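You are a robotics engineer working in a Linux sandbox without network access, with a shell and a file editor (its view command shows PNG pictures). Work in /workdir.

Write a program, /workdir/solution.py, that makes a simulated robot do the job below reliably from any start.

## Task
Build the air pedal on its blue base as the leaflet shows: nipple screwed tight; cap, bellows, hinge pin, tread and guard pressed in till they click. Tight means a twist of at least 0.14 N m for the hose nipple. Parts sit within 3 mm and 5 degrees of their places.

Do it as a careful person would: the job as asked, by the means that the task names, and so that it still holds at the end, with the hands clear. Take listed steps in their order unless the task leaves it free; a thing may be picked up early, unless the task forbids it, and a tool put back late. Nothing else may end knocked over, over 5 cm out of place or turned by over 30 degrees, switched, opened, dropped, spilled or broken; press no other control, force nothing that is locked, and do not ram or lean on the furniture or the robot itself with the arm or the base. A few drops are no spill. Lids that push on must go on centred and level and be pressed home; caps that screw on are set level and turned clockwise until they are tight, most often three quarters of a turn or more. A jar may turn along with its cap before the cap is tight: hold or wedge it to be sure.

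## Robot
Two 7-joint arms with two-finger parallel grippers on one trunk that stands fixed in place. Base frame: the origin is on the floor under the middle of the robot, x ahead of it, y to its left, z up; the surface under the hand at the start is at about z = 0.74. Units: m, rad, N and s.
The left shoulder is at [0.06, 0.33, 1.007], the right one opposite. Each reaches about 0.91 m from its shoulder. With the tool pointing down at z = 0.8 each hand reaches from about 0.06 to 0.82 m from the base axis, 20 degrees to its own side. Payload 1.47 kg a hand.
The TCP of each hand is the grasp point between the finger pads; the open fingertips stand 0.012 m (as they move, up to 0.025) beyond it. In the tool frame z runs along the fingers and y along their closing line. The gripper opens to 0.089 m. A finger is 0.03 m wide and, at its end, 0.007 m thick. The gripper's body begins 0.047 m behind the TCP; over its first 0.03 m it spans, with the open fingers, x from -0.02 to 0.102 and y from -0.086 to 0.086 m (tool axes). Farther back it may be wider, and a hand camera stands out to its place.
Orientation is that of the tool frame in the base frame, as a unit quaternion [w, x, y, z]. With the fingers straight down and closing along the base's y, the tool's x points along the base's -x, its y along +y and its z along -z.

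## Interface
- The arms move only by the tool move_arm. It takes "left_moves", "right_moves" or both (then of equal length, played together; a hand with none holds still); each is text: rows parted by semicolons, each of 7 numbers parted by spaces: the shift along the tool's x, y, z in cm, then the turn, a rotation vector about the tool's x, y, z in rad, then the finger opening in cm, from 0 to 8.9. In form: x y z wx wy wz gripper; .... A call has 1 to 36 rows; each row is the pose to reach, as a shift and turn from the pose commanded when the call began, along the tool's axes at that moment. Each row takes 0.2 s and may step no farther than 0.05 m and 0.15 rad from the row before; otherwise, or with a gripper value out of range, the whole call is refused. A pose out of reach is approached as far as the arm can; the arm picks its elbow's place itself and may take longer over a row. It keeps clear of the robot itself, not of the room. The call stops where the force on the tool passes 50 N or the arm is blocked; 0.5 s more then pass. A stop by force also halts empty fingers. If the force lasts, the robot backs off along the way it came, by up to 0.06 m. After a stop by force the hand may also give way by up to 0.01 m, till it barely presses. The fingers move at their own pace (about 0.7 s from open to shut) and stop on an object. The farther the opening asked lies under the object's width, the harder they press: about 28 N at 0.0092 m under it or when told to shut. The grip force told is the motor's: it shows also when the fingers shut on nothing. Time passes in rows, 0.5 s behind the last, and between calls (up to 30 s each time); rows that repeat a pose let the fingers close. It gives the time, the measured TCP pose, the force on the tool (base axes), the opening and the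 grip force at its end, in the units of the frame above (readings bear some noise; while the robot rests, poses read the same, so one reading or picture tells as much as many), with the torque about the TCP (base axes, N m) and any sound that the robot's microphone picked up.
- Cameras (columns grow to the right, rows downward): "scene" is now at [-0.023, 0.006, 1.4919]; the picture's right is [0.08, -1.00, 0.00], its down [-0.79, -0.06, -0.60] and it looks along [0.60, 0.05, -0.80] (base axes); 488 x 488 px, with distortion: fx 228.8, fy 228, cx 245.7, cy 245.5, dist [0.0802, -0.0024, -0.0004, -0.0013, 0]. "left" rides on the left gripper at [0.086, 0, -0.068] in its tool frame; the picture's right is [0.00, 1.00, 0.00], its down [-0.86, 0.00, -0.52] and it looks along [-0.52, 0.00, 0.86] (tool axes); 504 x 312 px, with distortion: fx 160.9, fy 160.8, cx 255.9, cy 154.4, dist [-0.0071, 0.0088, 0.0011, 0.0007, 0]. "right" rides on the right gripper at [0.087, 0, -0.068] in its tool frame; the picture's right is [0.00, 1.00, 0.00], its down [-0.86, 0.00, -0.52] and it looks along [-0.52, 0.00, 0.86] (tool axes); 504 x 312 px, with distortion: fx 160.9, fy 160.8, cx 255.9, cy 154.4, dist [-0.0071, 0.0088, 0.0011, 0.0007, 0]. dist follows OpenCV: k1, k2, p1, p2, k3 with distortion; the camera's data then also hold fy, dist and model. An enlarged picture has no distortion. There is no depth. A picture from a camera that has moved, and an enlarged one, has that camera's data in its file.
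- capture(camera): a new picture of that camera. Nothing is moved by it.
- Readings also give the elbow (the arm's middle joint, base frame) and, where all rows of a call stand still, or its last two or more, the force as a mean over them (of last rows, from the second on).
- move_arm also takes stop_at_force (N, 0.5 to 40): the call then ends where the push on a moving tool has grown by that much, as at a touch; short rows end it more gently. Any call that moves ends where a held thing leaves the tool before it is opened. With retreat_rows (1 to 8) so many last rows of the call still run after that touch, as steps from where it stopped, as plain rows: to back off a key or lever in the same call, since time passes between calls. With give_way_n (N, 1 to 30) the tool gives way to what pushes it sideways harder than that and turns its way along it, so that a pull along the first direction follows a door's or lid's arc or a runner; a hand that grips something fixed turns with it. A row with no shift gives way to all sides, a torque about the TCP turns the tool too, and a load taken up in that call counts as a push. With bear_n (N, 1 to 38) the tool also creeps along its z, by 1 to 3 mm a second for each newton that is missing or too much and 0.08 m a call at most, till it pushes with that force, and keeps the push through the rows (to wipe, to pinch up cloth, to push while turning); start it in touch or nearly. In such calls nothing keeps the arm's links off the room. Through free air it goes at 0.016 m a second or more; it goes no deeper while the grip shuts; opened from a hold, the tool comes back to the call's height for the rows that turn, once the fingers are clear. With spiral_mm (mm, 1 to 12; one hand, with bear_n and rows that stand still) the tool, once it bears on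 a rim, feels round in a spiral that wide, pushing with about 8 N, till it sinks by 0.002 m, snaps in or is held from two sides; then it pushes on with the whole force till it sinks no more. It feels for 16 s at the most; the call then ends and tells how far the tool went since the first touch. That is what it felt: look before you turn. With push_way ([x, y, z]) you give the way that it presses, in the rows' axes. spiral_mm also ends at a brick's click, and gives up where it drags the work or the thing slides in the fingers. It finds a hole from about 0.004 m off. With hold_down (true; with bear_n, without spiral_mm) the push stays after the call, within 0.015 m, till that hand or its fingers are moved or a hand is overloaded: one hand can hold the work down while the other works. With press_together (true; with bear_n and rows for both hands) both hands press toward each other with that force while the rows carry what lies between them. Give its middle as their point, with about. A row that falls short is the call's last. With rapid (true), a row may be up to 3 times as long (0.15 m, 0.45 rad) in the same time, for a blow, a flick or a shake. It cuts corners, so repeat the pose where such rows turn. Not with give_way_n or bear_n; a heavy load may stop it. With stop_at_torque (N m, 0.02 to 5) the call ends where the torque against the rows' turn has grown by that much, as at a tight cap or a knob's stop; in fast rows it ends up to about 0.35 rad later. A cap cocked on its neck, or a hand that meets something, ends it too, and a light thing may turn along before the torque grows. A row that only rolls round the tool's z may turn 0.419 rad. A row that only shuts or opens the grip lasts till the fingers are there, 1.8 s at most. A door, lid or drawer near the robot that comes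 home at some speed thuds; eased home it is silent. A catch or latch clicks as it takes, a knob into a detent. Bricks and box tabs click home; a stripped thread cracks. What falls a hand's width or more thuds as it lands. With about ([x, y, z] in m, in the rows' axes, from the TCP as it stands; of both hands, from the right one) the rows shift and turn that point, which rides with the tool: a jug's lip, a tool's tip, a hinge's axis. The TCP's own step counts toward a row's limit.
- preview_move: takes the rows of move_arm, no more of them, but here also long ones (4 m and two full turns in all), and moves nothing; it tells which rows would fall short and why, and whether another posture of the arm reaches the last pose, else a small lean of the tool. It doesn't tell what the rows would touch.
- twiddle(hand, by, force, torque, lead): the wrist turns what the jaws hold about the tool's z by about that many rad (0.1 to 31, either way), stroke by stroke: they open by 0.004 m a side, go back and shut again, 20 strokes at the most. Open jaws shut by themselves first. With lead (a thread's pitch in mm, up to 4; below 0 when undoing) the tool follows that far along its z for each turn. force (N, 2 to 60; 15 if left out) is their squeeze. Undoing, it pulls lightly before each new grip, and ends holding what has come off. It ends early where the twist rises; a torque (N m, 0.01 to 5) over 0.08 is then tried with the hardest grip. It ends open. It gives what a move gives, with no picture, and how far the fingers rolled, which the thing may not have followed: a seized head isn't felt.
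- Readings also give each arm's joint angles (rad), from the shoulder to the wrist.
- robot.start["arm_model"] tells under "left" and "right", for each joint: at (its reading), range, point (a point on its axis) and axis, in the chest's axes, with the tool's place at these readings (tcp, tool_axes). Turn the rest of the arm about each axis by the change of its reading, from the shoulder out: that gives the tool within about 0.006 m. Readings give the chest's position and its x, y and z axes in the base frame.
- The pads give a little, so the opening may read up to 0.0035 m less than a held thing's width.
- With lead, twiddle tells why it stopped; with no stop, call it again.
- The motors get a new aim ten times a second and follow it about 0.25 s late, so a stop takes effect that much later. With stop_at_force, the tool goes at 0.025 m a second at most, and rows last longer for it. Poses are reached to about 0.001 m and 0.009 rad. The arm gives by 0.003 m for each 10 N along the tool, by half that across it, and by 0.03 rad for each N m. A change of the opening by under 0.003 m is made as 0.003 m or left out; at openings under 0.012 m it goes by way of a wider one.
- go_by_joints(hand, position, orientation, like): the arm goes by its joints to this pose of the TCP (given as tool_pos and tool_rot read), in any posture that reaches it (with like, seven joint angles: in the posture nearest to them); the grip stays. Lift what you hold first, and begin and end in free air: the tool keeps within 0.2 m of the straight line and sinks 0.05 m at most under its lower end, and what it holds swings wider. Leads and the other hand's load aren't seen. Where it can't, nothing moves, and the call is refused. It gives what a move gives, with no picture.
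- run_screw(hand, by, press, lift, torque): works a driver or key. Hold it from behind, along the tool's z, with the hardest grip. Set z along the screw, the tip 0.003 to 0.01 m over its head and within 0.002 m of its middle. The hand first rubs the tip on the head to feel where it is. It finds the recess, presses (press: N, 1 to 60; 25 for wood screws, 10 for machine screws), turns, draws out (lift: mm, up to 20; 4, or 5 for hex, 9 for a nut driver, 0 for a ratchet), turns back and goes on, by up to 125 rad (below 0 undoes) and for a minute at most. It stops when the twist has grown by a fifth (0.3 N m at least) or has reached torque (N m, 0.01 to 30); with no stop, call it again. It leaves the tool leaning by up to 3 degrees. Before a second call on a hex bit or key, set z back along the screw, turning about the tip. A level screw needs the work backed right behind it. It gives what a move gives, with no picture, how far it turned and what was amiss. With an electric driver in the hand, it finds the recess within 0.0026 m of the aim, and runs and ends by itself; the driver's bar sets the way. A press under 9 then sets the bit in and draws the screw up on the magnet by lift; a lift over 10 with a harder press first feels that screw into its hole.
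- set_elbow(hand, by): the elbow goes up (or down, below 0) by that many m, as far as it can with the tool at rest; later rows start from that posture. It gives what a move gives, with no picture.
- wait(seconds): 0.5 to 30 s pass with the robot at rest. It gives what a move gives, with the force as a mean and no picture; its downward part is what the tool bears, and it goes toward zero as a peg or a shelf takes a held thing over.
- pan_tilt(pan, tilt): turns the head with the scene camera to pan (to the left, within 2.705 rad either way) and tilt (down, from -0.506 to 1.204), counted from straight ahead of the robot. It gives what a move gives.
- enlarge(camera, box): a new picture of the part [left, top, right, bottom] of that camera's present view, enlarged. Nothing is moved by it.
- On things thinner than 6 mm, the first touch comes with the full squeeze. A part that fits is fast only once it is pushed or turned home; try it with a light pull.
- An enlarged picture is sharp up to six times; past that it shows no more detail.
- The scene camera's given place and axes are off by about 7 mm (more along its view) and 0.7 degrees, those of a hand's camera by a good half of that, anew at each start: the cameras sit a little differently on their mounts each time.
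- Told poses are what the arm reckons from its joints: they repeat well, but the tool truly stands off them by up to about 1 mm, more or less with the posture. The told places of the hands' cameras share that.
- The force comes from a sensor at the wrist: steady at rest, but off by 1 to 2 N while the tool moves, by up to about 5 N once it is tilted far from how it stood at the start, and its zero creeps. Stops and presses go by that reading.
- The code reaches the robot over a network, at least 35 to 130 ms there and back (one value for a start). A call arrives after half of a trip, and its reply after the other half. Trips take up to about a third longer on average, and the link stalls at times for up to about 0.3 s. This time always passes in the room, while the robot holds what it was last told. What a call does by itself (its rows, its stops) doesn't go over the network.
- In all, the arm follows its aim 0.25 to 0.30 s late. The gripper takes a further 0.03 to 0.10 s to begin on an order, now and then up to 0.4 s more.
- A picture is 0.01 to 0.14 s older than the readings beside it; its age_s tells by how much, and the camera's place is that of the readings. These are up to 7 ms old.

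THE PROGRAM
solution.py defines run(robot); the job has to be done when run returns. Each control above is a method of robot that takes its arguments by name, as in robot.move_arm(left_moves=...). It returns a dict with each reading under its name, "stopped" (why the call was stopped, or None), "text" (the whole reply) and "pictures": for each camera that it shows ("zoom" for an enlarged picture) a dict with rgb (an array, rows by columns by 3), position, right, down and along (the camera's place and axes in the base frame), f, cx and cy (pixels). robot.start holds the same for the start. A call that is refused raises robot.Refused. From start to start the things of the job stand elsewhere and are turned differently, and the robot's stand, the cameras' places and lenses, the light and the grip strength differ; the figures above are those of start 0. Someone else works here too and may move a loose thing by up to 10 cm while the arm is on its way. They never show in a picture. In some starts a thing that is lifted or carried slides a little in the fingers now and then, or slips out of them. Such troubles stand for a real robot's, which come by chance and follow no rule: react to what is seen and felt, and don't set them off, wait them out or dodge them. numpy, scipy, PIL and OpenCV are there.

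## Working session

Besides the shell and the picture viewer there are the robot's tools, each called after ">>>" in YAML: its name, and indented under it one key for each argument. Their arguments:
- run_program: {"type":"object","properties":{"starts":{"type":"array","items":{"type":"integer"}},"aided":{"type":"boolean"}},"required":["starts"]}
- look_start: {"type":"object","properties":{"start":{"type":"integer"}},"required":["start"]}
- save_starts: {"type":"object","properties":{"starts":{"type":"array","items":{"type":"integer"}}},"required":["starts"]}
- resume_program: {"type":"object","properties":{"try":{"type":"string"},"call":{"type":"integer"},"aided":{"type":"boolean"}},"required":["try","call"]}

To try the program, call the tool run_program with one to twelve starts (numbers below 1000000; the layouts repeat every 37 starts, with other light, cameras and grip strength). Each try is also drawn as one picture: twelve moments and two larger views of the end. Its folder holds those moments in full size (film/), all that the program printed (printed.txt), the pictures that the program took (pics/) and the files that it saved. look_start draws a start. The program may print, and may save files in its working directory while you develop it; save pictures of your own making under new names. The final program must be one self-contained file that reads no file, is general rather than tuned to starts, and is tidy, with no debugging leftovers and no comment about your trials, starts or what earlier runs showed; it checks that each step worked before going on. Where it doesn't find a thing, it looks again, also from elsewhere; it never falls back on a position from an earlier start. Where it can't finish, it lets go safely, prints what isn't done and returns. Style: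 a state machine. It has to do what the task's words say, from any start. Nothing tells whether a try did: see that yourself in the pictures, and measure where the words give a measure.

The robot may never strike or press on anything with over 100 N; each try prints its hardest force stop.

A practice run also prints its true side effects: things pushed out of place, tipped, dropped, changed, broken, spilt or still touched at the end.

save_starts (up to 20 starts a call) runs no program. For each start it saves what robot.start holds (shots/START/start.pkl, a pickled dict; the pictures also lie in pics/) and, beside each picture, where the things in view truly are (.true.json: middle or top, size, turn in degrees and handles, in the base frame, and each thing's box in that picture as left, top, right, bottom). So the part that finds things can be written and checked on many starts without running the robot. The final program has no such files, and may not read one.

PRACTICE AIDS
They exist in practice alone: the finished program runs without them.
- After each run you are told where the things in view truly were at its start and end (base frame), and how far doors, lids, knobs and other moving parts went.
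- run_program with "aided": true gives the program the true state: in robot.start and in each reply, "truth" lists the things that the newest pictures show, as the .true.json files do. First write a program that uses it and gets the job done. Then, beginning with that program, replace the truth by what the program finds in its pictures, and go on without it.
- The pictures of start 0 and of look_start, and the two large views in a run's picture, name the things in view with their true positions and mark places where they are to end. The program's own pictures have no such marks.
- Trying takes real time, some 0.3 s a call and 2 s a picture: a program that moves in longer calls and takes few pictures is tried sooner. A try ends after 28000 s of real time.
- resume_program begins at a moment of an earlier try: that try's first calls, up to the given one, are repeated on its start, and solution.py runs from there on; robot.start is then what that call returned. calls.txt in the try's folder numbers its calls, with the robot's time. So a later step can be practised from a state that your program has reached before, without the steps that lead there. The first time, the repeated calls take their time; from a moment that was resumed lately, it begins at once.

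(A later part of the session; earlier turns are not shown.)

>>> run_program:
  starts: [4,6,7,9,11,12,13,14,15,17,26,35]
  aided: true

```text
start 4: the program ran to its end; ended at 783 s after 560 calls; force stops 0; side effects: none; picture: runs/038_start4/film.png
truly, at the start (base frame, m): return spring middle [0.704, -0.473, 0.755], turned 172.0 degrees; return spring middle [0.772, -0.149, 0.755], turned -138.0 degrees; pedal treadle middle [0.643, 0.036, 0.753], turned -78.0 degrees; hose nipple middle [0.651, -0.421, 0.752], turned -97.0 degrees; dust cap middle [0.631, -0.224, 0.747], turned -126.0 degrees; air bellows middle [0.52, -0.281, 0.755], turned -72.0 degrees; hinge pin middle [0.69, -0.279, 0.757], turned -78.0 degrees; ribbed tread middle [0.5, 0.186, 0.753], turned 27.0 degrees; toe guard middle [0.75, 0.158, 0.765], turned -165.0 degrees; tread rest middle [0.507, 0.138, 0.748], turned -101.0 degrees; pedal parts board middle [0.721, -0.29, 0.75], turned -88.0 degrees; green motor wire middle [0.626, -0.609, 0.748]; black motor wire middle [0.648, -0.625, 0.75]; pedal base middle [0.644, -0.1, 0.763], turned -90.0 degrees; green spade terminal middle [0.559, -0.686, 0.743], turned -180.0 degrees; white motor wire middle [0.669, -0.641, 0.753]
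truly, at the end (base frame, m): return spring middle [0.658, -0.11, 0.766], turned 125.0 degrees; return spring middle [0.658, -0.085, 0.766], turned -140.0 degrees; pedal treadle middle [0.621, -0.096, 0.772], turned -92.0 degrees; hose nipple middle [0.723, -0.1, 0.772], turned -13.0 degrees; dust cap middle [0.723, -0.1, 0.785], turned -168.0 degrees; air bellows middle [0.615, -0.096, 0.766], turned -166.0 degrees; hinge pin middle [0.57, -0.102, 0.772], turned 179.0 degrees; ribbed tread middle [0.628, -0.096, 0.787], turned 88.0 degrees; toe guard middle [0.67, -0.098, 0.799], turned 88.0 degrees; cooling fan middle [0.455, 0.5, 0.746], turned -90.0 degrees; belt pulley middle [0.453, 0.405, 0.749], turned -90.0 degrees; carbon brush middle [0.52, 0.441, 0.756], turned -95.0 degrees; carbon brush middle [0.52, 0.514, 0.756], turned -85.0 degrees; bearing board middle [0.55, 0.445, 0.75], turned -90.0 degrees; ball bearing middle [0.582, 0.472, 0.759], turned -90.0 degrees; ball bearing middle [0.582, 0.526, 0.759], turned -90.0 degrees
TAKE: the nipple has been moved
fitted: the nipple
fitted: the cap
fitted: the bellows
fitted: the spring
fitted: the spring
fitted: the treadle
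fitted: the pin
fitted: the tread
fitted: the guard
The air pedal is built.

start 6: the program ran to its end; ended at 889 s after 621 calls; force stops 0; side effects: none; picture: runs/038_start6/film.png
truly, at the start (base frame, m): return spring middle [0.605, -0.168, 0.755], turned 8.0 degrees; return spring middle [0.434, -0.117, 0.755], turned -57.0 degrees; pedal treadle middle [0.693, 0.114, 0.753], turned 179.0 degrees; hose nipple middle [0.759, -0.183, 0.752], turned 133.0 degrees; dust cap middle [0.506, -0.163, 0.747], turned -135.0 degrees; air bellows middle [0.431, 0.099, 0.755], turned -15.0 degrees; hinge pin middle [0.699, -0.285, 0.757], turned -59.0 degrees; ribbed tread middle [0.79, -0.049, 0.746], turned 171.0 degrees; toe guard middle [0.671, 0.273, 0.765], turned -9.0 degrees; tread rest middle [0.59, 0.185, 0.748], turned -90.0 degrees; pedal base middle [0.644, -0.05, 0.763], turned -90.0 degrees; shaft cap middle [0.582, 0.414, 0.756], turned -90.0 degrees; belt pulley middle [0.453, 0.455, 0.749], turned -90.0 degrees; motor armature middle [0.71, 0.43, 0.854], turned -90.0 degrees; carbon brush middle [0.52, 0.491, 0.756], turned -95.0 degrees; shaft collar middle [0.582, 0.468, 0.756], turned -90.0 degrees
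truly, at the end (base frame, m): return spring middle [0.659, -0.036, 0.766], turned 94.0 degrees; return spring middle [0.658, -0.061, 0.766], turned -82.0 degrees; pedal treadle middle [0.621, -0.047, 0.772], turned -92.0 degrees; hose nipple middle [0.723, -0.051, 0.772], turned -51.0 degrees; dust cap middle [0.723, -0.051, 0.785], turned 86.0 degrees; air bellows middle [0.615, -0.047, 0.766], turned -40.0 degrees; hinge pin middle [0.57, -0.053, 0.772], turned -180.0 degrees; ribbed tread middle [0.627, -0.047, 0.787], turned -92.0 degrees; toe guard middle [0.67, -0.049, 0.799], turned 88.0 degrees; belt pulley middle [0.453, 0.455, 0.749], turned -90.0 degrees; cooling fan middle [0.455, 0.55, 0.746], turned -90.0 degrees; carbon brush middle [0.52, 0.491, 0.756], turned -95.0 degrees; carbon brush middle [0.52, 0.564, 0.756], turned -85.0 degrees; bearing board middle [0.55, 0.495, 0.75], turned -90.0 degrees; shaft collar middle [0.582, 0.468, 0.756], turned -90.0 degrees; ball bearing middle [0.582, 0.522, 0.759], turned -90.0 degrees
TAKE: the nipple has slipped out
fitted: the nipple
SEAT: the left arm was stopped: stopped (left hand): the held thing left the tool; the commanded pose is now the measured one
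TAKE: the cap has been moved
fitted: the cap
fitted: the bellows
fitted: the spring
fitted: the spring
fitted: the treadle
fitted: the pin
fitted: the tread
fitted: the guard
The air pedal is built.

start 7: the program ran to its end; ended at 558 s after 400 calls; force stops 0; side effects: none; picture: runs/038_start7/film.png
truly, at the start (base frame, m): return spring middle [0.691, -0.166, 0.755], turned 18.0 degrees; return spring middle [0.839, -0.291, 0.755], turned 26.0 degrees; pedal treadle middle [0.701, 0.097, 0.753], turned -26.0 degrees; hose nipple middle [0.56, -0.248, 0.752], turned -16.0 degrees; dust cap middle [0.556, -0.361, 0.747], turned -137.0 degrees; air bellows middle [0.424, 0.163, 0.755], turned -34.0 degrees; hinge pin middle [0.629, -0.267, 0.757], turned -79.0 degrees; ribbed tread middle [0.588, 0.18, 0.758], turned -178.0 degrees; toe guard middle [0.719, 0.246, 0.765], turned -80.0 degrees; pedal parts board middle [0.66, -0.277, 0.75], turned -89.0 degrees; pedal base middle [0.594, -0.05, 0.763], turned -90.0 degrees; tread rest middle [0.55, 0.186, 0.748], turned -62.0 degrees; green motor wire middle [0.576, -0.559, 0.748]; black motor wire middle [0.598, -0.575, 0.75]
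truly, at the end (base frame, m): return spring middle [0.841, -0.292, 0.755], turned 26.0 degrees; pedal treadle middle [0.701, 0.097, 0.753], turned -26.0 degrees; hose nipple middle [0.673, -0.05, 0.772], turned 131.0 degrees; dust cap middle [0.673, -0.05, 0.785], turned -113.0 degrees; air bellows middle [0.565, -0.05, 0.766], turned 75.0 degrees; hinge pin middle [0.629, -0.267, 0.757], turned -79.0 degrees; ribbed tread middle [0.588, 0.18, 0.758], turned -178.0 degrees; toe guard middle [0.719, 0.246, 0.765], turned -80.0 degrees; belt pulley middle [0.403, 0.455, 0.749], turned -90.0 degrees; cooling fan middle [0.405, 0.55, 0.746], turned -90.0 degrees; carbon brush middle [0.47, 0.491, 0.756], turned -95.0 degrees; carbon brush middle [0.47, 0.564, 0.756], turned -85.0 degrees; bearing board middle [0.5, 0.495, 0.75], turned -90.0 degrees; shaft collar middle [0.532, 0.468, 0.756], turned -90.0 degrees; ball bearing middle [0.532, 0.522, 0.759], turned -90.0 degrees; shaft cap middle [0.532, 0.414, 0.756], turned -90.0 degrees
fitted: the nipple
fitted: the cap
fitted: the bellows
fitted: the spring
SEAT: the right arm has no free way
PUT_DOWN: the right arm has no free way
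PUT_DOWN: the right arm has no free way
PUT_DOWN: the right arm has no free way
PUT_DOWN: the right arm has no free way
PUT_DOWN: the right arm has no free way
PUT_DOWN: the right arm has no free way
PUT_DOWN: the right arm has no free way
PUT_DOWN: the right arm has no free way
PUT_DOWN: the right arm has no free way
PUT_DOWN: the right arm has no free way
PUT_DOWN: the right arm has no free way
PUT_DOWN: the right arm has no free way
Not done: spring, treadle, pin, tread, guard

start 9: the program ran to its end; ended at 701 s after 541 calls; force stops 0; side effects: none; picture: runs/038_start9/film.png
truly, at the start (base frame, m): return spring middle [0.641, -0.342, 0.755], turned -114.0 degrees; return spring middle [0.492, -0.104, 0.755], turned -117.0 degrees; pedal treadle middle [0.546, 0.317, 0.753], turned 89.0 degrees; hose nipple middle [0.481, -0.269, 0.752], turned -28.0 degrees; dust cap middle [0.427, -0.066, 0.747], turned 65.0 degrees; air bellows middle [0.767, 0.326, 0.755], turned 122.0 degrees; hinge pin middle [0.632, -0.182, 0.757], turned -70.0 degrees; ribbed tread middle [0.672, 0.225, 0.746], turned -160.0 degrees; toe guard middle [0.43, 0.041, 0.765], turned -100.0 degrees; tread rest middle [0.54, 0.235, 0.748], turned -90.0 degrees; pedal base middle [0.594, 0.0, 0.763], turned -90.0 degrees; pedal parts board middle [0.664, -0.188, 0.75], turned -80.0 degrees; shaft cap middle [0.532, 0.464, 0.756], turned -90.0 degrees; motor armature middle [0.66, 0.48, 0.854], turned -90.0 degrees; belt pulley middle [0.403, 0.505, 0.749], turned -90.0 degrees
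truly, at the end (base frame, m): return spring middle [0.609, 0.015, 0.766], turned -69.0 degrees; return spring middle [0.608, -0.01, 0.766], turned -93.0 degrees; pedal treadle middle [0.571, 0.004, 0.772], turned -91.0 degrees; hose nipple middle [0.673, 0.001, 0.772], turned -157.0 degrees; dust cap middle [0.673, 0.001, 0.785], turned -135.0 degrees; air bellows middle [0.565, 0.004, 0.766], turned 74.0 degrees; hinge pin middle [0.52, -0.003, 0.772], turned -179.0 degrees; ribbed tread middle [0.578, 0.004, 0.787], turned 88.0 degrees; toe guard middle [0.62, 0.002, 0.799], turned 89.0 degrees; belt pulley middle [0.403, 0.505, 0.749], turned -90.0 degrees; carbon brush middle [0.47, 0.541, 0.756], turned -95.0 degrees; cooling fan middle [0.405, 0.6, 0.746], turned -90.0 degrees; bearing board middle [0.5, 0.545, 0.75], turned -90.0 degrees; shaft cap middle [0.532, 0.464, 0.756], turned -90.0 degrees; carbon brush middle [0.47, 0.614, 0.756], turned -85.0 degrees; shaft collar middle [0.532, 0.518, 0.756], turned -90.0 degrees
fitted: the nipple
fitted: the cap
fitted: the bellows
TAKE: the spring has been moved
fitted: the spring
fitted: the spring
fitted: the treadle
fitted: the pin
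fitted: the tread
fitted: the guard
The air pedal is built.

start 11: the program ran to its end; ended at 773 s after 575 calls; force stops 0; side effects: none; picture: runs/038_start11/film.png
truly, at the start (base frame, m): return spring middle [0.784, -0.098, 0.755], turned 162.0 degrees; return spring middle [0.502, -0.142, 0.755], turned -51.0 degrees; pedal treadle middle [0.705, 0.203, 0.753], turned -4.0 degrees; hose nipple middle [0.59, -0.211, 0.752], turned -72.0 degrees; dust cap middle [0.557, -0.048, 0.747], turned 39.0 degrees; air bellows middle [0.477, -0.071, 0.755], turned -121.0 degrees; hinge pin middle [0.675, -0.154, 0.757], turned -79.0 degrees; ribbed tread middle [0.467, 0.268, 0.746], turned -122.0 degrees; toe guard middle [0.739, 0.354, 0.765], turned -116.0 degrees; tread rest middle [0.59, 0.285, 0.748], turned -90.0 degrees; motor armature middle [0.71, 0.53, 0.854], turned -90.0 degrees; shaft cap middle [0.582, 0.514, 0.756], turned -90.0 degrees; shaft collar middle [0.582, 0.568, 0.756], turned -90.0 degrees; armature block middle [0.71, 0.53, 0.77], turned -90.0 degrees; belt pulley middle [0.453, 0.555, 0.749], turned -90.0 degrees; carbon brush middle [0.52, 0.591, 0.756], turned -95.0 degrees
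truly, at the end (base frame, m): return spring middle [0.659, 0.04, 0.766], turned -87.0 degrees; pedal treadle middle [0.622, 0.054, 0.772], turned -92.0 degrees; hose nipple middle [0.724, 0.051, 0.772], turned -176.0 degrees; dust cap middle [0.724, 0.051, 0.785], turned -112.0 degrees; air bellows middle [0.616, 0.054, 0.766], turned -33.0 degrees; hinge pin middle [0.57, 0.048, 0.772], turned 180.0 degrees; ribbed tread middle [0.628, 0.054, 0.787], turned -92.0 degrees; toe guard middle [0.671, 0.053, 0.799], turned 88.0 degrees; belt pulley middle [0.453, 0.555, 0.749], turned -90.0 degrees; carbon brush middle [0.52, 0.591, 0.756], turned -95.0 degrees; cooling fan middle [0.455, 0.65, 0.746], turned -90.0 degrees; green spade terminal middle [0.559, -0.536, 0.743], turned -180.0 degrees; shaft cap middle [0.582, 0.514, 0.756], turned -90.0 degrees; bearing board middle [0.55, 0.595, 0.75], turned -90.0 degrees; shaft collar middle [0.582, 0.568, 0.756], turned -90.0 degrees; carbon brush middle [0.52, 0.664, 0.756], turned -85.0 degrees
fitted: the nipple
fitted: the cap
fitted: the bellows
fitted: the spring
TAKE: the spring has been moved
fitted: the spring
fitted: the treadle
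fitted: the pin
fitted: the tread
fitted: the guard
The air pedal is built.

start 12: the program ran to its end; ended at 848 s after 640 calls; force stops 0; side effects: none; picture: runs/038_start12/film.png
truly, at the start (base frame, m): return spring middle [0.464, -0.318, 0.755], turned -120.0 degrees; return spring middle [0.522, -0.213, 0.755], turned 57.0 degrees; pedal treadle middle [0.706, 0.124, 0.753], turned -108.0 degrees; hose nipple middle [0.746, -0.201, 0.752], turned 148.0 degrees; dust cap middle [0.729, -0.097, 0.747], turned 113.0 degrees; air bellows middle [0.412, 0.005, 0.755], turned 150.0 degrees; hinge pin middle [0.644, -0.231, 0.757], turned -78.0 degrees; ribbed tread middle [0.512, 0.216, 0.759], turned -156.0 degrees; toe guard middle [0.733, 0.254, 0.765], turned -100.0 degrees; tread rest middle [0.547, 0.221, 0.748], turned -74.0 degrees; pedal base middle [0.644, 0.0, 0.763], turned -90.0 degrees; pedal parts board middle [0.674, -0.243, 0.75], turned -92.0 degrees; shaft cap middle [0.582, 0.464, 0.756], turned -90.0 degrees; belt pulley middle [0.453, 0.505, 0.749], turned -90.0 degrees
truly, at the end (base frame, m): return spring middle [0.658, -0.012, 0.766], turned -122.0 degrees; return spring middle [0.658, 0.013, 0.766], turned -119.0 degrees; pedal treadle middle [0.621, 0.002, 0.772], turned -92.0 degrees; hose nipple middle [0.723, -0.001, 0.772], turned -104.0 degrees; dust cap middle [0.723, -0.001, 0.785], turned 76.0 degrees; air bellows middle [0.615, 0.002, 0.766], turned -53.0 degrees; hinge pin middle [0.57, -0.003, 0.772], turned 180.0 degrees; ribbed tread middle [0.627, 0.002, 0.787], turned -92.0 degrees; toe guard middle [0.67, 0.001, 0.799], turned 88.0 degrees; belt pulley middle [0.453, 0.505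, 0.749], turned -90.0 degrees; cooling fan middle [0.455, 0.6, 0.746], turned -90.0 degrees; carbon brush middle [0.52, 0.541, 0.756], turned -95.0 degrees; carbon brush middle [0.52, 0.614, 0.756], turned -85.0 degrees; bearing board middle [0.55, 0.545, 0.75], turned -90.0 degrees; shaft cap middle [0.582, 0.464, 0.756], turned -90.0 degrees; shaft collar middle [0.582, 0.518, 0.756], turned -90.0 degrees
fitted: the nipple
fitted: the cap
fitted: the bellows
SEAT: the left arm was stopped: stopped (left hand): the held thing left the tool; the commanded pose is now the measured one
TAKE: the spring has been moved
fitted: the spring
fitted: the spring
fitted: the treadle
fitted: the pin
fitted: the tread
fitted: the guard
The air pedal is built.

start 13: the program ran to its end; ended at 724 s after 531 calls; force stops 0; side effects: none; picture: runs/038_start13/film.png
truly, at the start (base frame, m): return spring middle [0.561, -0.158, 0.755], turned -107.0 degrees; return spring middle [0.627, -0.39, 0.755], turned -101.0 degrees; pedal treadle middle [0.623, 0.082, 0.753], turned -78.0 degrees; hose nipple middle [0.459, -0.336, 0.752], turned -120.0 degrees; dust cap middle [0.391, -0.083, 0.747], turned 11.0 degrees; air bellows middle [0.739, -0.092, 0.755], turned -15.0 degrees; hinge pin middle [0.658, -0.244, 0.757], turned -100.0 degrees; ribbed tread middle [0.435, 0.223, 0.746], turned 17.0 degrees; toe guard middle [0.76, 0.245, 0.765], turned -53.0 degrees; tread rest middle [0.54, 0.185, 0.748], turned -90.0 degrees; pedal base middle [0.594, -0.05, 0.763], turned -90.0 degrees; shaft cap middle [0.532, 0.414, 0.756], turned -90.0 degrees; motor armature middle [0.66, 0.43, 0.854], turned -90.0 degrees; belt pulley middle [0.403, 0.455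, 0.749], turned -90.0 degrees; shaft collar middle [0.532, 0.468, 0.756], turned -90.0 degrees; carbon brush middle [0.47, 0.491, 0.756], turned -95.0 degrees
truly, at the end (base frame, m): return spring middle [0.609, -0.037, 0.766], turned -17.0 degrees; return spring middle [0.608, -0.063, 0.766], turned -34.0 degrees; pedal treadle middle [0.571, -0.048, 0.772], turned -91.0 degrees; hose nipple middle [0.673, -0.051, 0.772], turned -157.0 degrees; dust cap middle [0.673, -0.051, 0.786], turned 129.0 degrees; hinge pin middle [0.52, -0.054, 0.772], turned -179.0 degrees; ribbed tread middle [0.578, -0.048, 0.787], turned -91.0 degrees; toe guard middle [0.62, -0.049, 0.799], turned 89.0 degrees; belt pulley middle [0.403, 0.455, 0.749], turned -90.0 degrees; cooling fan middle [0.405, 0.55, 0.746], turned -90.0 degrees; carbon brush middle [0.47, 0.491, 0.756], turned -95.0 degrees; carbon brush middle [0.47, 0.564, 0.756], turned -85.0 degrees; bearing board middle [0.5, 0.495, 0.75], turned -90.0 degrees; shaft collar middle [0.532, 0.468, 0.756], turned -90.0 degrees; ball bearing middle [0.532, 0.522, 0.759], turned -90.0 degrees; shaft cap middle [0.532, 0.414, 0.756], turned -90.0 degrees
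fitted: the nipple
fitted: the cap
fitted: the bellows
fitted: the spring
fitted: the spring
fitted: the treadle
fitted: the pin
fitted: the tread
fitted: the guard
The air pedal is built.

start 14: the program ran to its end; ended at 940 s after 692 calls; force stops 0; side effects: none; picture: runs/038_start14/film.png
truly, at the start (base frame, m): return spring middle [0.4, -0.007, 0.755], turned -152.0 degrees; return spring middle [0.457, -0.033, 0.755], turned 133.0 degrees; pedal treadle middle [0.636, 0.09, 0.753], turned -81.0 degrees; hose nipple middle [0.639, -0.418, 0.752], turned -73.0 degrees; dust cap middle [0.707, -0.155, 0.747], turned 40.0 degrees; air bellows middle [0.438, -0.25, 0.755], turned -20.0 degrees; hinge pin middle [0.577, -0.22, 0.757], turned -84.0 degrees; ribbed tread middle [0.381, 0.227, 0.746], turned 127.0 degrees; toe guard middle [0.708, 0.236, 0.765], turned -92.0 degrees; tread rest middle [0.54, 0.185, 0.748], turned -90.0 degrees; pedal base middle [0.594, -0.05, 0.763], turned -90.0 degrees; pedal parts board middle [0.606, -0.233, 0.75], turned -95.0 degrees; shaft cap middle [0.532, 0.414, 0.756], turned -90.0 degrees; motor armature middle [0.66, 0.43, 0.854], turned -90.0 degrees; belt pulley middle [0.403, 0.455, 0.749], turned -90.0 degrees; shaft collar middle [0.532, 0.468, 0.756], turned -90.0 degrees
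truly, at the end (base frame, m): return spring middle [0.609, -0.035, 0.766], turned 115.0 degrees; return spring middle [0.608, -0.061, 0.766], turned 109.0 degrees; pedal treadle middle [0.571, -0.047, 0.772], turned -91.0 degrees; hose nipple middle [0.673, -0.049, 0.772], turned 123.0 degrees; dust cap middle [0.673, -0.049, 0.785], turned -92.0 degrees; air bellows middle [0.565, -0.046, 0.766], turned 45.0 degrees; hinge pin middle [0.52, -0.053, 0.772], turned -3.0 degrees; ribbed tread middle [0.578, -0.047, 0.787], turned -92.0 degrees; toe guard middle [0.62, -0.048, 0.799], turned 89.0 degrees; belt pulley middle [0.403, 0.455, 0.749], turned -90.0 degrees; cooling fan middle [0.405, 0.55, 0.746], turned -90.0 degrees; carbon brush middle [0.47, 0.491, 0.756], turned -95.0 degrees; carbon brush middle [0.47, 0.564, 0.756], turned -85.0 degrees; bearing board middle [0.5, 0.495, 0.75], turned -90.0 degrees; shaft collar middle [0.532, 0.468, 0.756], turned -90.0 degrees; ball bearing middle [0.532, 0.522, 0.759], turned -90.0 degrees
fitted: the nipple
fitted: the cap
fitted: the bellows
TAKE: the spring has been moved
fitted: the spring
fitted: the spring
SEAT: the treadle does not go in
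fitted: the treadle
fitted: the pin
fitted: the tread
fitted: the guard
The air pedal is built.

start 15: the program ran to its end; ended at 847 s after 606 calls; force stops 0; side effects: none; picture: runs/038_start15/film.png
truly, at the start (base frame, m): return spring middle [0.75, -0.1, 0.755], turned 87.0 degrees; return spring middle [0.443, -0.13, 0.755], turned -91.0 degrees; pedal treadle middle [0.674, 0.117, 0.753], turned 140.0 degrees; hose nipple middle [0.725, 0.004, 0.752], turned 85.0 degrees; dust cap middle [0.504, -0.267, 0.747], turned -163.0 degrees; air bellows middle [0.51, 0.099, 0.755], turned 31.0 degrees; hinge pin middle [0.639, -0.302, 0.757], turned -56.0 degrees; ribbed tread middle [0.356, 0.144, 0.746], turned 130.0 degrees; toe guard middle [0.706, 0.288, 0.765], turned 179.0 degrees; tread rest middle [0.54, 0.185, 0.748], turned -90.0 degrees; pedal base middle [0.594, -0.05, 0.763], turned -90.0 degrees; shaft cap middle [0.532, 0.414, 0.756], turned -90.0 degrees; pedal parts board middle [0.671, -0.3, 0.75], turned -67.0 degrees; motor armature middle [0.66, 0.43, 0.854], turned -90.0 degrees; belt pulley middle [0.403, 0.455, 0.749], turned -90.0 degrees; shaft collar middle [0.532, 0.468, 0.756], turned -90.0 degrees
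truly, at the end (base frame, m): return spring middle [0.609, -0.036, 0.766], turned 179.0 degrees; pedal treadle middle [0.571, -0.047, 0.772], turned -91.0 degrees; hose nipple middle [0.673, -0.05, 0.772], turned 133.0 degrees; dust cap middle [0.673, -0.05, 0.785], turned 45.0 degrees; air bellows middle [0.565, -0.048, 0.766], turned 98.0 degrees; hinge pin middle [0.52, -0.054, 0.772], turned 180.0 degrees; ribbed tread middle [0.578, -0.048, 0.787], turned -91.0 degrees; toe guard middle [0.62, -0.049, 0.799], turned -91.0 degrees; belt pulley middle [0.403, 0.455, 0.749], turned -90.0 degrees; cooling fan middle [0.405, 0.55, 0.746], turned -90.0 degrees; carbon brush middle [0.47, 0.491, 0.756], turned -95.0 degrees; carbon brush middle [0.47, 0.564, 0.756], turned -85.0 degrees; bearing board middle [0.5, 0.495, 0.75], turned -90.0 degrees; shaft collar middle [0.532, 0.468, 0.756], turned -90.0 degrees; ball bearing middle [0.532, 0.522, 0.759], turned -90.0 degrees; shaft cap middle [0.532, 0.414, 0.756], turned -90.0 degrees
fitted: the nipple
fitted: the cap
fitted: the bellows
fitted: the spring
fitted: the spring
fitted: the treadle
fitted: the pin
fitted: the tread
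PUT_DOWN: the left arm was stopped: stopped (left hand): the held thing left the tool; the commanded pose is now the measured one
fitted: the guard
The air pedal is built.

start 17: the program ran to its end; ended at 772 s after 570 calls; force stops 0; side effects: none; picture: runs/038_start17/film.png
truly, at the start (base frame, m): return spring middle [0.475, -0.091, 0.755], turned 62.0 degrees; return spring middle [0.582, -0.067, 0.755], turned 112.0 degrees; pedal treadle middle [0.661, 0.204, 0.753], turned 26.0 degrees; hose nipple middle [0.608, -0.305, 0.752], turned -98.0 degrees; dust cap middle [0.686, -0.065, 0.747], turned -85.0 degrees; air bellows middle [0.491, 0.161, 0.755], turned -75.0 degrees; hinge pin middle [0.659, -0.16, 0.757], turned -81.0 degrees; ribbed tread middle [0.438, 0.277, 0.757], turned 137.0 degrees; toe guard middle [0.698, 0.369, 0.765], turned -174.0 degrees; tread rest middle [0.484, 0.272, 0.748], turned -68.0 degrees; pedal base middle [0.594, 0.05, 0.763], turned -90.0 degrees; pedal parts board middle [0.689, -0.172, 0.75], turned -91.0 degrees; shaft cap middle [0.532, 0.514, 0.756], turned -90.0 degrees; motor armature middle [0.66, 0.53, 0.854], turned -90.0 degrees; belt pulley middle [0.403, 0.555, 0.749], turned -90.0 degrees; shaft collar middle [0.532, 0.568, 0.756], turned -90.0 degrees
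truly, at the end (base frame, m): return spring middle [0.609, 0.064, 0.766], turned 151.0 degrees; return spring middle [0.609, 0.04, 0.766], turned 89.0 degrees; pedal treadle middle [0.572, 0.053, 0.772], turned -91.0 degrees; hose nipple middle [0.674, 0.051, 0.772], turned -134.0 degrees; dust cap middle [0.674, 0.051, 0.785], turned -172.0 degrees; air bellows middle [0.566, 0.053, 0.766], turned 81.0 degrees; hinge pin middle [0.521, 0.046, 0.772], turned -178.0 degrees; ribbed tread middle [0.578, 0.053, 0.787], turned 89.0 degrees; toe guard middle [0.621, 0.052, 0.799], turned 89.0 degrees; belt pulley middle [0.403, 0.555, 0.749], turned -90.0 degrees; carbon brush middle [0.47, 0.591, 0.756], turned -95.0 degrees; shaft cap middle [0.532, 0.514, 0.756], turned -90.0 degrees; green spade terminal middle [0.509, -0.536, 0.743], turned -180.0 degrees; cooling fan middle [0.405, 0.65, 0.746], turned -90.0 degrees; bearing board middle [0.5, 0.595, 0.75], turned -90.0 degrees; shaft collar middle [0.532, 0.568, 0.756], turned -90.0 degrees
fitted: the nipple
TAKE: the fingers met something short of the cap
fitted: the cap
fitted: the bellows
fitted: the spring
fitted: the spring
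fitted: the treadle
fitted: the pin
fitted: the tread
fitted: the guard
The air pedal is built.

start 26: the program ran to its end; ended at 846 s after 616 calls; force stops 0; side effects: none; picture: runs/038_start26/film.png
truly, at the start (base frame, m): return spring middle [0.481, -0.197, 0.755], turned 151.0 degrees; return spring middle [0.496, -0.283, 0.755], turned 164.0 degrees; pedal treadle middle [0.622, 0.145, 0.753], turned -75.0 degrees; hose nipple middle [0.57, -0.417, 0.752], turned -149.0 degrees; dust cap middle [0.468, -0.236, 0.747], turned 49.0 degrees; air bellows middle [0.399, -0.084, 0.755], turned -89.0 degrees; hinge pin middle [0.638, -0.261, 0.757], turned -69.0 degrees; ribbed tread middle [0.386, 0.117, 0.759], turned 135.0 degrees; toe guard middle [0.765, 0.261, 0.765], turned -173.0 degrees; tread rest middle [0.414, 0.105, 0.748], turned -104.0 degrees; pedal base middle [0.594, -0.05, 0.763], turned -90.0 degrees; pedal parts board middle [0.67, -0.267, 0.75], turned -80.0 degrees; shaft cap middle [0.532, 0.414, 0.756], turned -90.0 degrees; motor armature middle [0.66, 0.43, 0.854], turned -90.0 degrees; belt pulley middle [0.403, 0.455, 0.749], turned -90.0 degrees; shaft collar middle [0.532, 0.468, 0.756], turned -90.0 degrees
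truly, at the end (base frame, m): return spring middle [0.609, -0.037, 0.766], turned -121.0 degrees; return spring middle [0.609, -0.062, 0.766], turned 139.0 degrees; pedal treadle middle [0.571, -0.048, 0.772], turned -92.0 degrees; hose nipple middle [0.673, -0.051, 0.772], turned -158.0 degrees; dust cap middle [0.673, -0.051, 0.785], turned 56.0 degrees; air bellows middle [0.565, -0.048, 0.766], turned -159.0 degrees; hinge pin middle [0.52, -0.054, 0.772], turned -179.0 degrees; ribbed tread middle [0.578, -0.048, 0.787], turned 89.0 degrees; toe guard middle [0.62, -0.049, 0.799], turned 88.0 degrees; belt pulley middle [0.403, 0.455, 0.749], turned -90.0 degrees; cooling fan middle [0.405, 0.55, 0.746], turned -90.0 degrees; carbon brush middle [0.47, 0.491, 0.756], turned -95.0 degrees; carbon brush middle [0.47, 0.564, 0.756], turned -85.0 degrees; bearing board middle [0.5, 0.495, 0.75], turned -90.0 degrees; shaft collar middle [0.532, 0.468, 0.756], turned -90.0 degrees; ball bearing middle [0.532, 0.522, 0.759], turned -90.0 degrees
fitted: the nipple
TAKE: the cap has been moved
fitted: the cap
fitted: the bellows
fitted: the spring
fitted: the spring
fitted: the treadle
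fitted: the pin
fitted: the tread
SEAT: the left arm was stopped: stopped (left hand): the held thing left the tool; the commanded pose is now the measured one
PUT_DOWN: the left arm was stopped: stopped (left hand): the held thing left the tool; the commanded pose is now the measured one
fitted: the guard
The air pedal is built.

start 35: the program ran to its end; ended at 909 s after 644 calls; force stops 0; side effects: none; picture: runs/038_start35/film.png
truly, at the start (base frame, m): return spring middle [0.555, -0.233, 0.755], turned 96.0 degrees; return spring middle [0.492, -0.128, 0.755], turned 92.0 degrees; pedal treadle middle [0.739, 0.168, 0.753], turned -98.0 degrees; hose nipple middle [0.481, -0.079, 0.752], turned -56.0 degrees; dust cap middle [0.717, -0.052, 0.747], turned -112.0 degrees; air bellows middle [0.504, 0.346, 0.755], turned -45.0 degrees; hinge pin middle [0.715, -0.155, 0.757], turned -101.0 degrees; ribbed tread middle [0.453, 0.197, 0.759], turned -68.0 degrees; toe guard middle [0.726, 0.325, 0.765], turned -129.0 degrees; tread rest middle [0.485, 0.206, 0.748], turned -101.0 degrees; pedal parts board middle [0.739, -0.176, 0.75], turned -112.0 degrees; green motor wire middle [0.626, -0.459, 0.748]; pedal base middle [0.644, 0.05, 0.763], turned -90.0 degrees; black motor wire middle [0.648, -0.475, 0.75]; green spade terminal middle [0.559, -0.536, 0.743], turned -180.0 degrees; white motor wire middle [0.669, -0.49, 0.753]
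truly, at the end (base frame, m): return spring middle [0.659, 0.039, 0.766], turned 72.0 degrees; return spring middle [0.659, 0.065, 0.766], turned -178.0 degrees; pedal treadle middle [0.621, 0.053, 0.772], turned -91.0 degrees; hose nipple middle [0.723, 0.051, 0.772], turned -137.0 degrees; dust cap middle [0.724, 0.051, 0.786], turned -105.0 degrees; air bellows middle [0.615, 0.053, 0.766], turned 89.0 degrees; hinge pin middle [0.57, 0.047, 0.772], turned -178.0 degrees; ribbed tread middle [0.628, 0.053, 0.787], turned -91.0 degrees; toe guard middle [0.67, 0.052, 0.799], turned 89.0 degrees; belt pulley middle [0.453, 0.555, 0.749], turned -90.0 degrees; carbon brush middle [0.52, 0.591, 0.756], turned -95.0 degrees; cooling fan middle [0.455, 0.65, 0.746], turned -90.0 degrees; green spade terminal middle [0.559, -0.536, 0.743], turned -180.0 degrees; shaft cap middle [0.582, 0.514, 0.756], turned -90.0 degrees; bearing board middle [0.55, 0.595, 0.75], turned -90.0 degrees; shaft collar middle [0.582, 0.568, 0.756], turned -90.0 degrees
fitted: the nipple
fitted: the cap
fitted: the bellows
fitted: the spring
fitted: the spring
fitted: the treadle
fitted: the pin
CONFIRM: the tread does not sit in its place
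TAKE: the fingers have missed the tread
fitted: the tread
fitted: the guard
The air pedal is built.
```

```bash
cd /workdir; cat dev/lg.sh; dev/lg.sh 38_7 'SEAT step 4' 32 16 | cut -c1-190; dev/lg.sh 38_7 'GIVE_UP' 0 16 | cut -c1-190
```

```text
#!/bin/bash
# lg.sh run_start pattern [before] [after] [max]: overview lines round a pattern
d=$(printf 'runs/%03d_start%s' ${1%_*} ${1#*_})
grep -v '^     ' $d/log.txt | grep -v 'true base' | grep -m${5:-1} -B${3:-14} -A${4:-2} -E "$2" | cut -c1-160
   seek v57 right spring 1.21 at [693.2 -165.7 755.4] moved [-0.1 0.8 0.7][0.1 -0.1 0.0]
    ~ true spring [691.0 -166.0 755.0] yaw 18.0 tilt 0 mine [693.2 -165.7 755.4]
    ~ true spring [839.0 -291.0 755.0] yaw 26.0 tilt 0 mine [693.2 -165.7 755.4]
   refine v58 take_state spring 0.90 [0.2 0.1 0.6][0.0 0.1 0.0]
   refine v58 take_state spring 0.92 [0.2 0.1 0.5][0.0 0.1 0.0]
SEAT step 3 spring  [calls 264 views 59 real 800s] r tilt 14 yaw -157 cam^
    ~ true spring [609.0 -38.0 816.0] yaw 40.0 tilt 0 mine [610.5 -36.7 817.0]
    ~ true spring [839.0 -291.0 755.0] yaw 26.0 tilt 0 mine [610.5 -36.7 817.0]
   load v59 spring 0.75/0.75 in tool [-0.2 1.0 -0.0][0.0 -0.3 0.0]
   base v59 right [0.83] at [595.7 -49.6 739.7] -0.2 moved [-0.3 0.3 -0.4][0.0 0.1 0.0]
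    ~ true spring [607.0 -38.0 785.0] yaw 40.0 tilt 0 mine [608.9 -37.1 785.8]
    ~ true spring [839.0 -291.0 755.0] yaw 26.0 tilt 0 mine [608.9 -37.1 785.8]
   load v60 spring 0.72/0.72 in tool [-0.2 0.2 -0.2][-0.0 -0.1 -0.0]
   base v60 right [0.83] at [595.7 -50.0 739.8] -0.2 moved [-0.0 -0.4 0.1][-0.0 -0.0 -0.0]
   push depth 29.0 limit 4 -> went 20.1 side [0.6 0.1 0.0] force 4.6 clicks 1
   short 1.5 off [0.6 0.6 -0.0][-0.2 0.4 -0.0]
CONFIRM step 3 spring  [calls 283 views 61 real 826s] r tilt 14 yaw -134 cam^
    ~ true spring [608.0 -37.0 766.0] yaw 40.0 tilt 0 mine [610.3 -36.4 767.1]
    ~ true spring [839.0 -291.0 755.0] yaw 26.0 tilt 0 mine [610.3 -36.4 767.1]
   base v61 right [0.82] at [595.9 -49.5 740.0] -0.1 moved [0.2 0.4 0.2][0.1 -0.0 0.0]
   refine v61 sits spring 0.92 [0.2 0.2 1.3][-0.3 0.1 -0.0]
SURVEY step 4 spring  [calls 283 views 62 real 827s] l tilt 0 yaw 89 camv
   base v62 scene [0.78] at [596.1 -49.9 740.1] -0.2 moved [0.2 -0.4 0.1][-0.0 -0.1 -0.0]
TAKE step 4 spring  [calls 284 views 64 real 832s] l tilt 0 yaw 89 camv
   plan spring right cost 1.06 w 17 tilt 27 yaw 45 camv 
    ~ true spring [608.0 -37.0 766.0] yaw 40.0 tilt 0 mine [841.6 -292.6 754.7]
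    ~ true spring [839.0 -291.0 755.0] yaw 26.0 tilt 0 mine [841.6 -292.6 754.7]
   seek v64 right spring 1.09 at [840.4 -291.1 754.9] moved [-1.2 1.6 0.2][-0.0 -0.0 0.0]
    ~ true spring [608.0 -37.0 766.0] yaw 40.0 tilt 0 mine [840.4 -291.1 754.9]
    ~ true spring [839.0 -291.0 755.0] yaw 26.0 tilt 0 mine [840.4 -291.1 754.9]
   refine v65 take_state spring 0.68 [-0.1 -0.3 0.1][0.0 0.1 -0.0]
   refine v65 take_state spring 0.75 [0.1 -0.1 -0.1][-0.0 0.1 -0.0]
SEAT step 4 spring  [calls 293 views 66 real 851s] r tilt 28 yaw 45 camv
!! SETBACK the right arm has no free way
RECOVER step 4 spring  [calls 293 views 66 real 853s] r tilt 28 yaw 45 camv
PUT_DOWN step 4 spring  [calls 295 views 66 real 856s] r tilt 28 yaw 45 camv
!! SETBACK the right arm has no free way
RECOVER step 4 spring  [calls 295 views 66 real 856s] r tilt 28 yaw 45 camv
PUT_DOWN step 4 spring  [calls 297 views 66 real 860s] r tilt 28 yaw 45 camv
!! SETBACK the right arm has no free way
RECOVER step 4 spring  [calls 297 views 66 real 863s] r tilt 28 yaw 45 camv
PUT_DOWN step 4 spring  [calls 299 views 66 real 867s] r tilt 28 yaw 45 camv
!! SETBACK the right arm has no free way
RECOVER step 4 spring  [calls 299 views 66 real 868s] r tilt 28 yaw 45 camv
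PUT_DOWN step 4 spring  [calls 301 views 66 real 872s] r tilt 28 yaw 45 camv
!! SETBACK the right arm has no free way
RECOVER step 4 spring  [calls 301 views 66 real 873s] r tilt 28 yaw 45 camv
PUT_DOWN step 4 spring  [calls 303 views 66 real 876s] r tilt 28 yaw 45 camv
!! SETBACK the right arm has no free way
GIVE_UP step 4 spring  [calls 317 views 66 real 919s] r tilt 28 yaw 45 camv
PUT_DOWN step 4 spring  [calls 317 views 66 real 919s] r tilt 28 yaw 45 camv
!! SETBACK the right arm has no free way
   push depth 300.0 limit 3 -> went 50.3 side [0.7 -0.1 0.0] force 4.8 clicks 1
```

View /workdir/runs/038_start7/film.png

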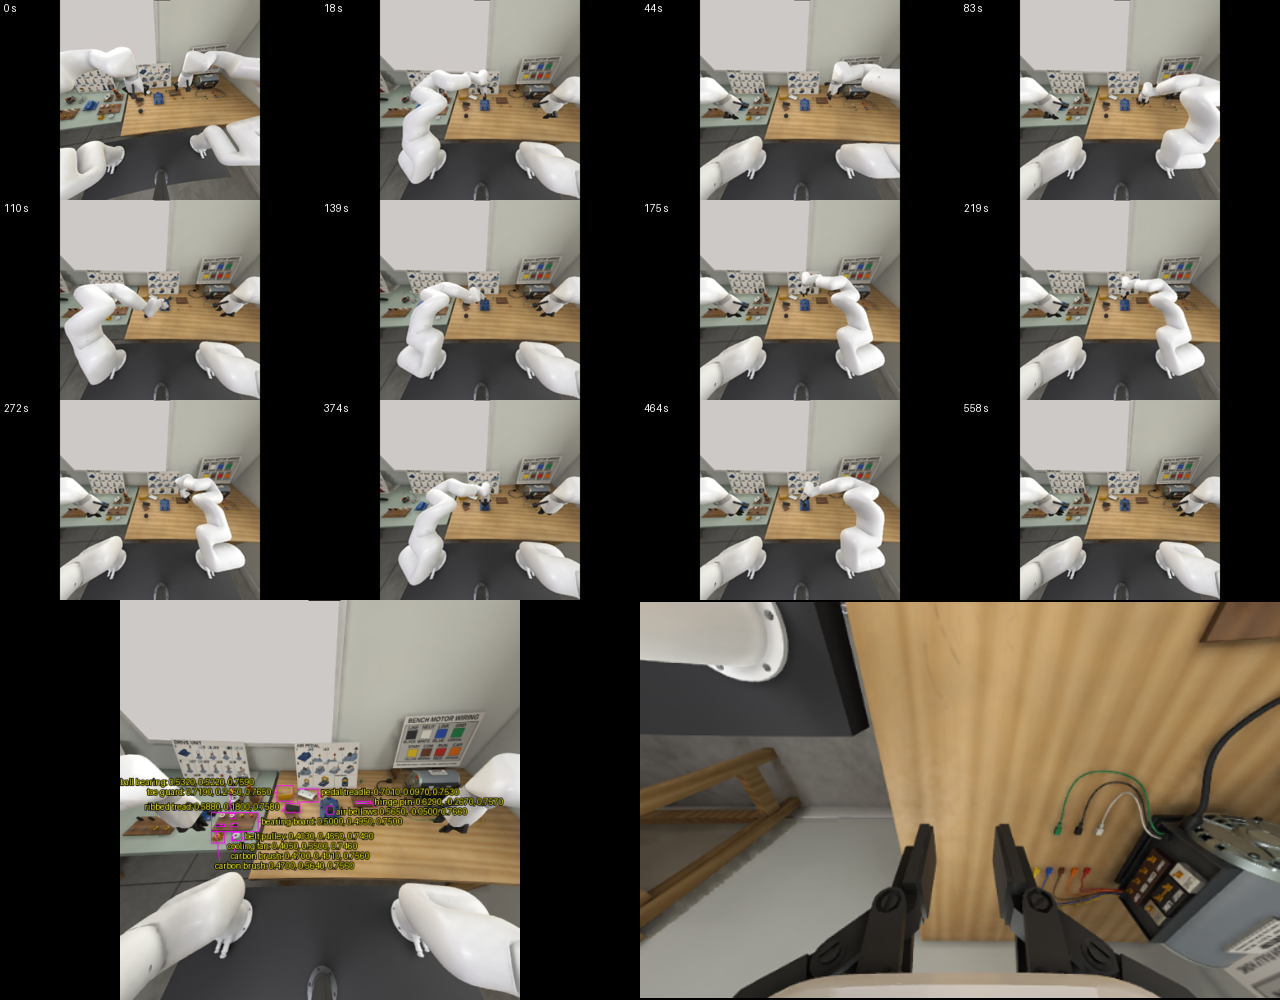

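```bash
cd /workdir && grep -n -A22 'refine v65 take_state spring 0.75' runs/038_start7/log.txt | cut -c1-150; grep -n 'go_by\|joints' runs/038_start7/calls.txt | tail -3 | cut -c1-400; ls runs/038_start7/v/state06*; cat dev/planall.py | head -30
```

```text
505:   refine v65 take_state spring 0.75 [0.1 -0.1 -0.1][-0.0 0.1 -0.0]
506-      t: 490.7 r r1 p[833.3 -299.0 804.7] F[-0.2 -0.5 0.6] M[0.04 0.03 0.01] o35.3/0  
507-      t: 493.4 r r10 p[840.7 -290.3 781.9] F[-0.1 -0.5 0.6] M[0.04 0.03 0.02] o35.3/0  
508-      t: 495.1 r r1 p[840.7 -290.3 781.7] F[0.0 -0.5 0.3] M[0.06 0.03 0.02] o16.8/17  
509-      t: 496.8 r r5 p[841.4 -290.5 832.3] F[0.0 -0.6 0.3] M[0.07 0.04 0.02] o16.8/17  
510-SEAT step 4 spring  [calls 293 views 66 real 851s] r tilt 28 yaw 45 camv
511-!! SETBACK the right arm has no free way
512-RECOVER step 4 spring  [calls 293 views 66 real 853s] r tilt 28 yaw 45 camv
513-      t: 498.7 l r1 p[330.0 470.1 980.0] F[0.7 0.4 -0.3] M[-0.09 0.09 -0.01] o12.3/0  
514-      t: 499.6 r r1 p[841.4 -290.5 832.1] F[-0.1 -0.5 0.0] M[0.06 0.01 0.01] o16.8/17  
515-PUT_DOWN step 4 spring  [calls 295 views 66 real 856s] r tilt 28 yaw 45 camv
516-!! SETBACK the right arm has no free way
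517-RECOVER step 4 spring  [calls 295 views 66 real 856s] r tilt 28 yaw 45 camv
518-      t: 501.4 l r1 p[330.0 470.1 980.0] F[0.8 0.4 -0.5] M[-0.07 0.11 -0.01] o12.3/0  
519-      t: 502.2 r r1 p[841.4 -290.5 832.1] F[-0.1 -0.5 0.1] M[0.07 0.01 0.01] o16.8/17  
520-PUT_DOWN step 4 spring  [calls 297 views 66 real 860s] r tilt 28 yaw 45 camv
521-!! SETBACK the right arm has no free way
522-RECOVER step 4 spring  [calls 297 views 66 real 863s] r tilt 28 yaw 45 camv
523-      t: 504.2 l r1 p[330.0 470.1 980.0] F[0.8 0.4 -0.2] M[-0.08 0.12 0.00] o12.3/0  
524-      t: 505.1 r r1 p[841.4 -290.5 832.1] F[-0.2 -0.5 0.3] M[0.05 0.02 0.01] o16.8/16  
525-PUT_DOWN step 4 spring  [calls 299 views 66 real 867s] r tilt 28 yaw 45 camv
526-!! SETBACK the right arm has no free way
527-RECOVER step 4 spring  [calls 299 views 66 real 868s] r tilt 28 yaw 45 camv
353:353 485.7 s go_by_joints
399:399 555.2 s go_by_joints
400:400 558.3 s go_by_joints
runs/038_start7/v/state061_confirm_state.pkl
runs/038_start7/v/state062_survey_state.pkl
runs/038_start7/v/state064_take_state.pkl
runs/038_start7/v/state066_give_up_state.pkl
runs/038_start7/v/state066_put_down_state.pkl
runs/038_start7/v/state066_recover_state.pkl
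runs/038_start7/v/state066_seat_state.pkl
exec(open('/workdir/dev/ld.py').read())
BASES={11:(0.644,0.05),18:(0.694,0.05),25:(0.644,0.0),30:(0.644,-0.05)}
def world(s):
    it=truth(s); th=true_things(it)
    if not any(t.kind=='base' for t in th): th.append(Thing('base',frame((*BASES[s],TABLE))))
    b=Bench(); b.things=th; base=b.base=[t for t in th if t.kind=='base'][0]; b.fence(base)
    L=[t for t in it if t['name']=='leaflet']
    if L: R=rot_z(rad(L[0]['yaw']+90)); th.append(Thing('leaflet',frame(np.array([*L[0]['centre'][:2],TABLE])-R@[0.095,0,0],R)))
    else:
        far=[carry(t.pose,t.shape.corners) for t in th]; far=np.vstack(far); far=far[np.abs(far[:,1]-base.pose[1,3])<0.22]
        th.append(Thing('leaflet',frame((max(base.pose[0,3]+0.175,far[:,0].max()+0.008),base.pose[1,3],TABLE))))
    return b,base
def desc(T):
    return 'tilt %3d yaw %4d cam%s'%(np.degrees(angle(T[:3,2],-UP)),np.degrees(heading(-T[:3,0])),'^' if T[2,0]>0.01 else 'v')
def dry(b,arms,first=0):
    out=[]; base=b.base
    for st in STEPS[first:]:
        kind=st.kind; c=[t for t in b.all(kind) if not t.fitted]
        if not c: out.append(kind+'?'); continue
        t=c[0]; seat=base.pose@st.seat; rel=shifted(seat,-st.way*(st.hang)*MM); rise=-st.way*(st.clear+(5 if kind=='pin' else 35))*MM; pl=arms if kind!='pin' else arms[1:]
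        o=kind[:3]+kind[6:7]
        for _ in range(4):
            p=b.plan(arms,t,rel,rise,pl); o+=' %s%.1f'%(p.arm.side[0],p.cost)
            if p.cost>4:
                t0=time.time(); s=b.shove(arms,t)
                if s: o+=' SHOVE(%s %s %s %.0fs)'%(s[0].side[0],np.round(s[2][:2]*1000),desc(s[1]),time.time()-t0); t.pose=shifted(t.pose,s[2]); continue
                o+=' NOSHOVE'; break
            if p.stopover is None: break
            t.pose=p.stopover
        t.pose=seat; t.fitted=True
```

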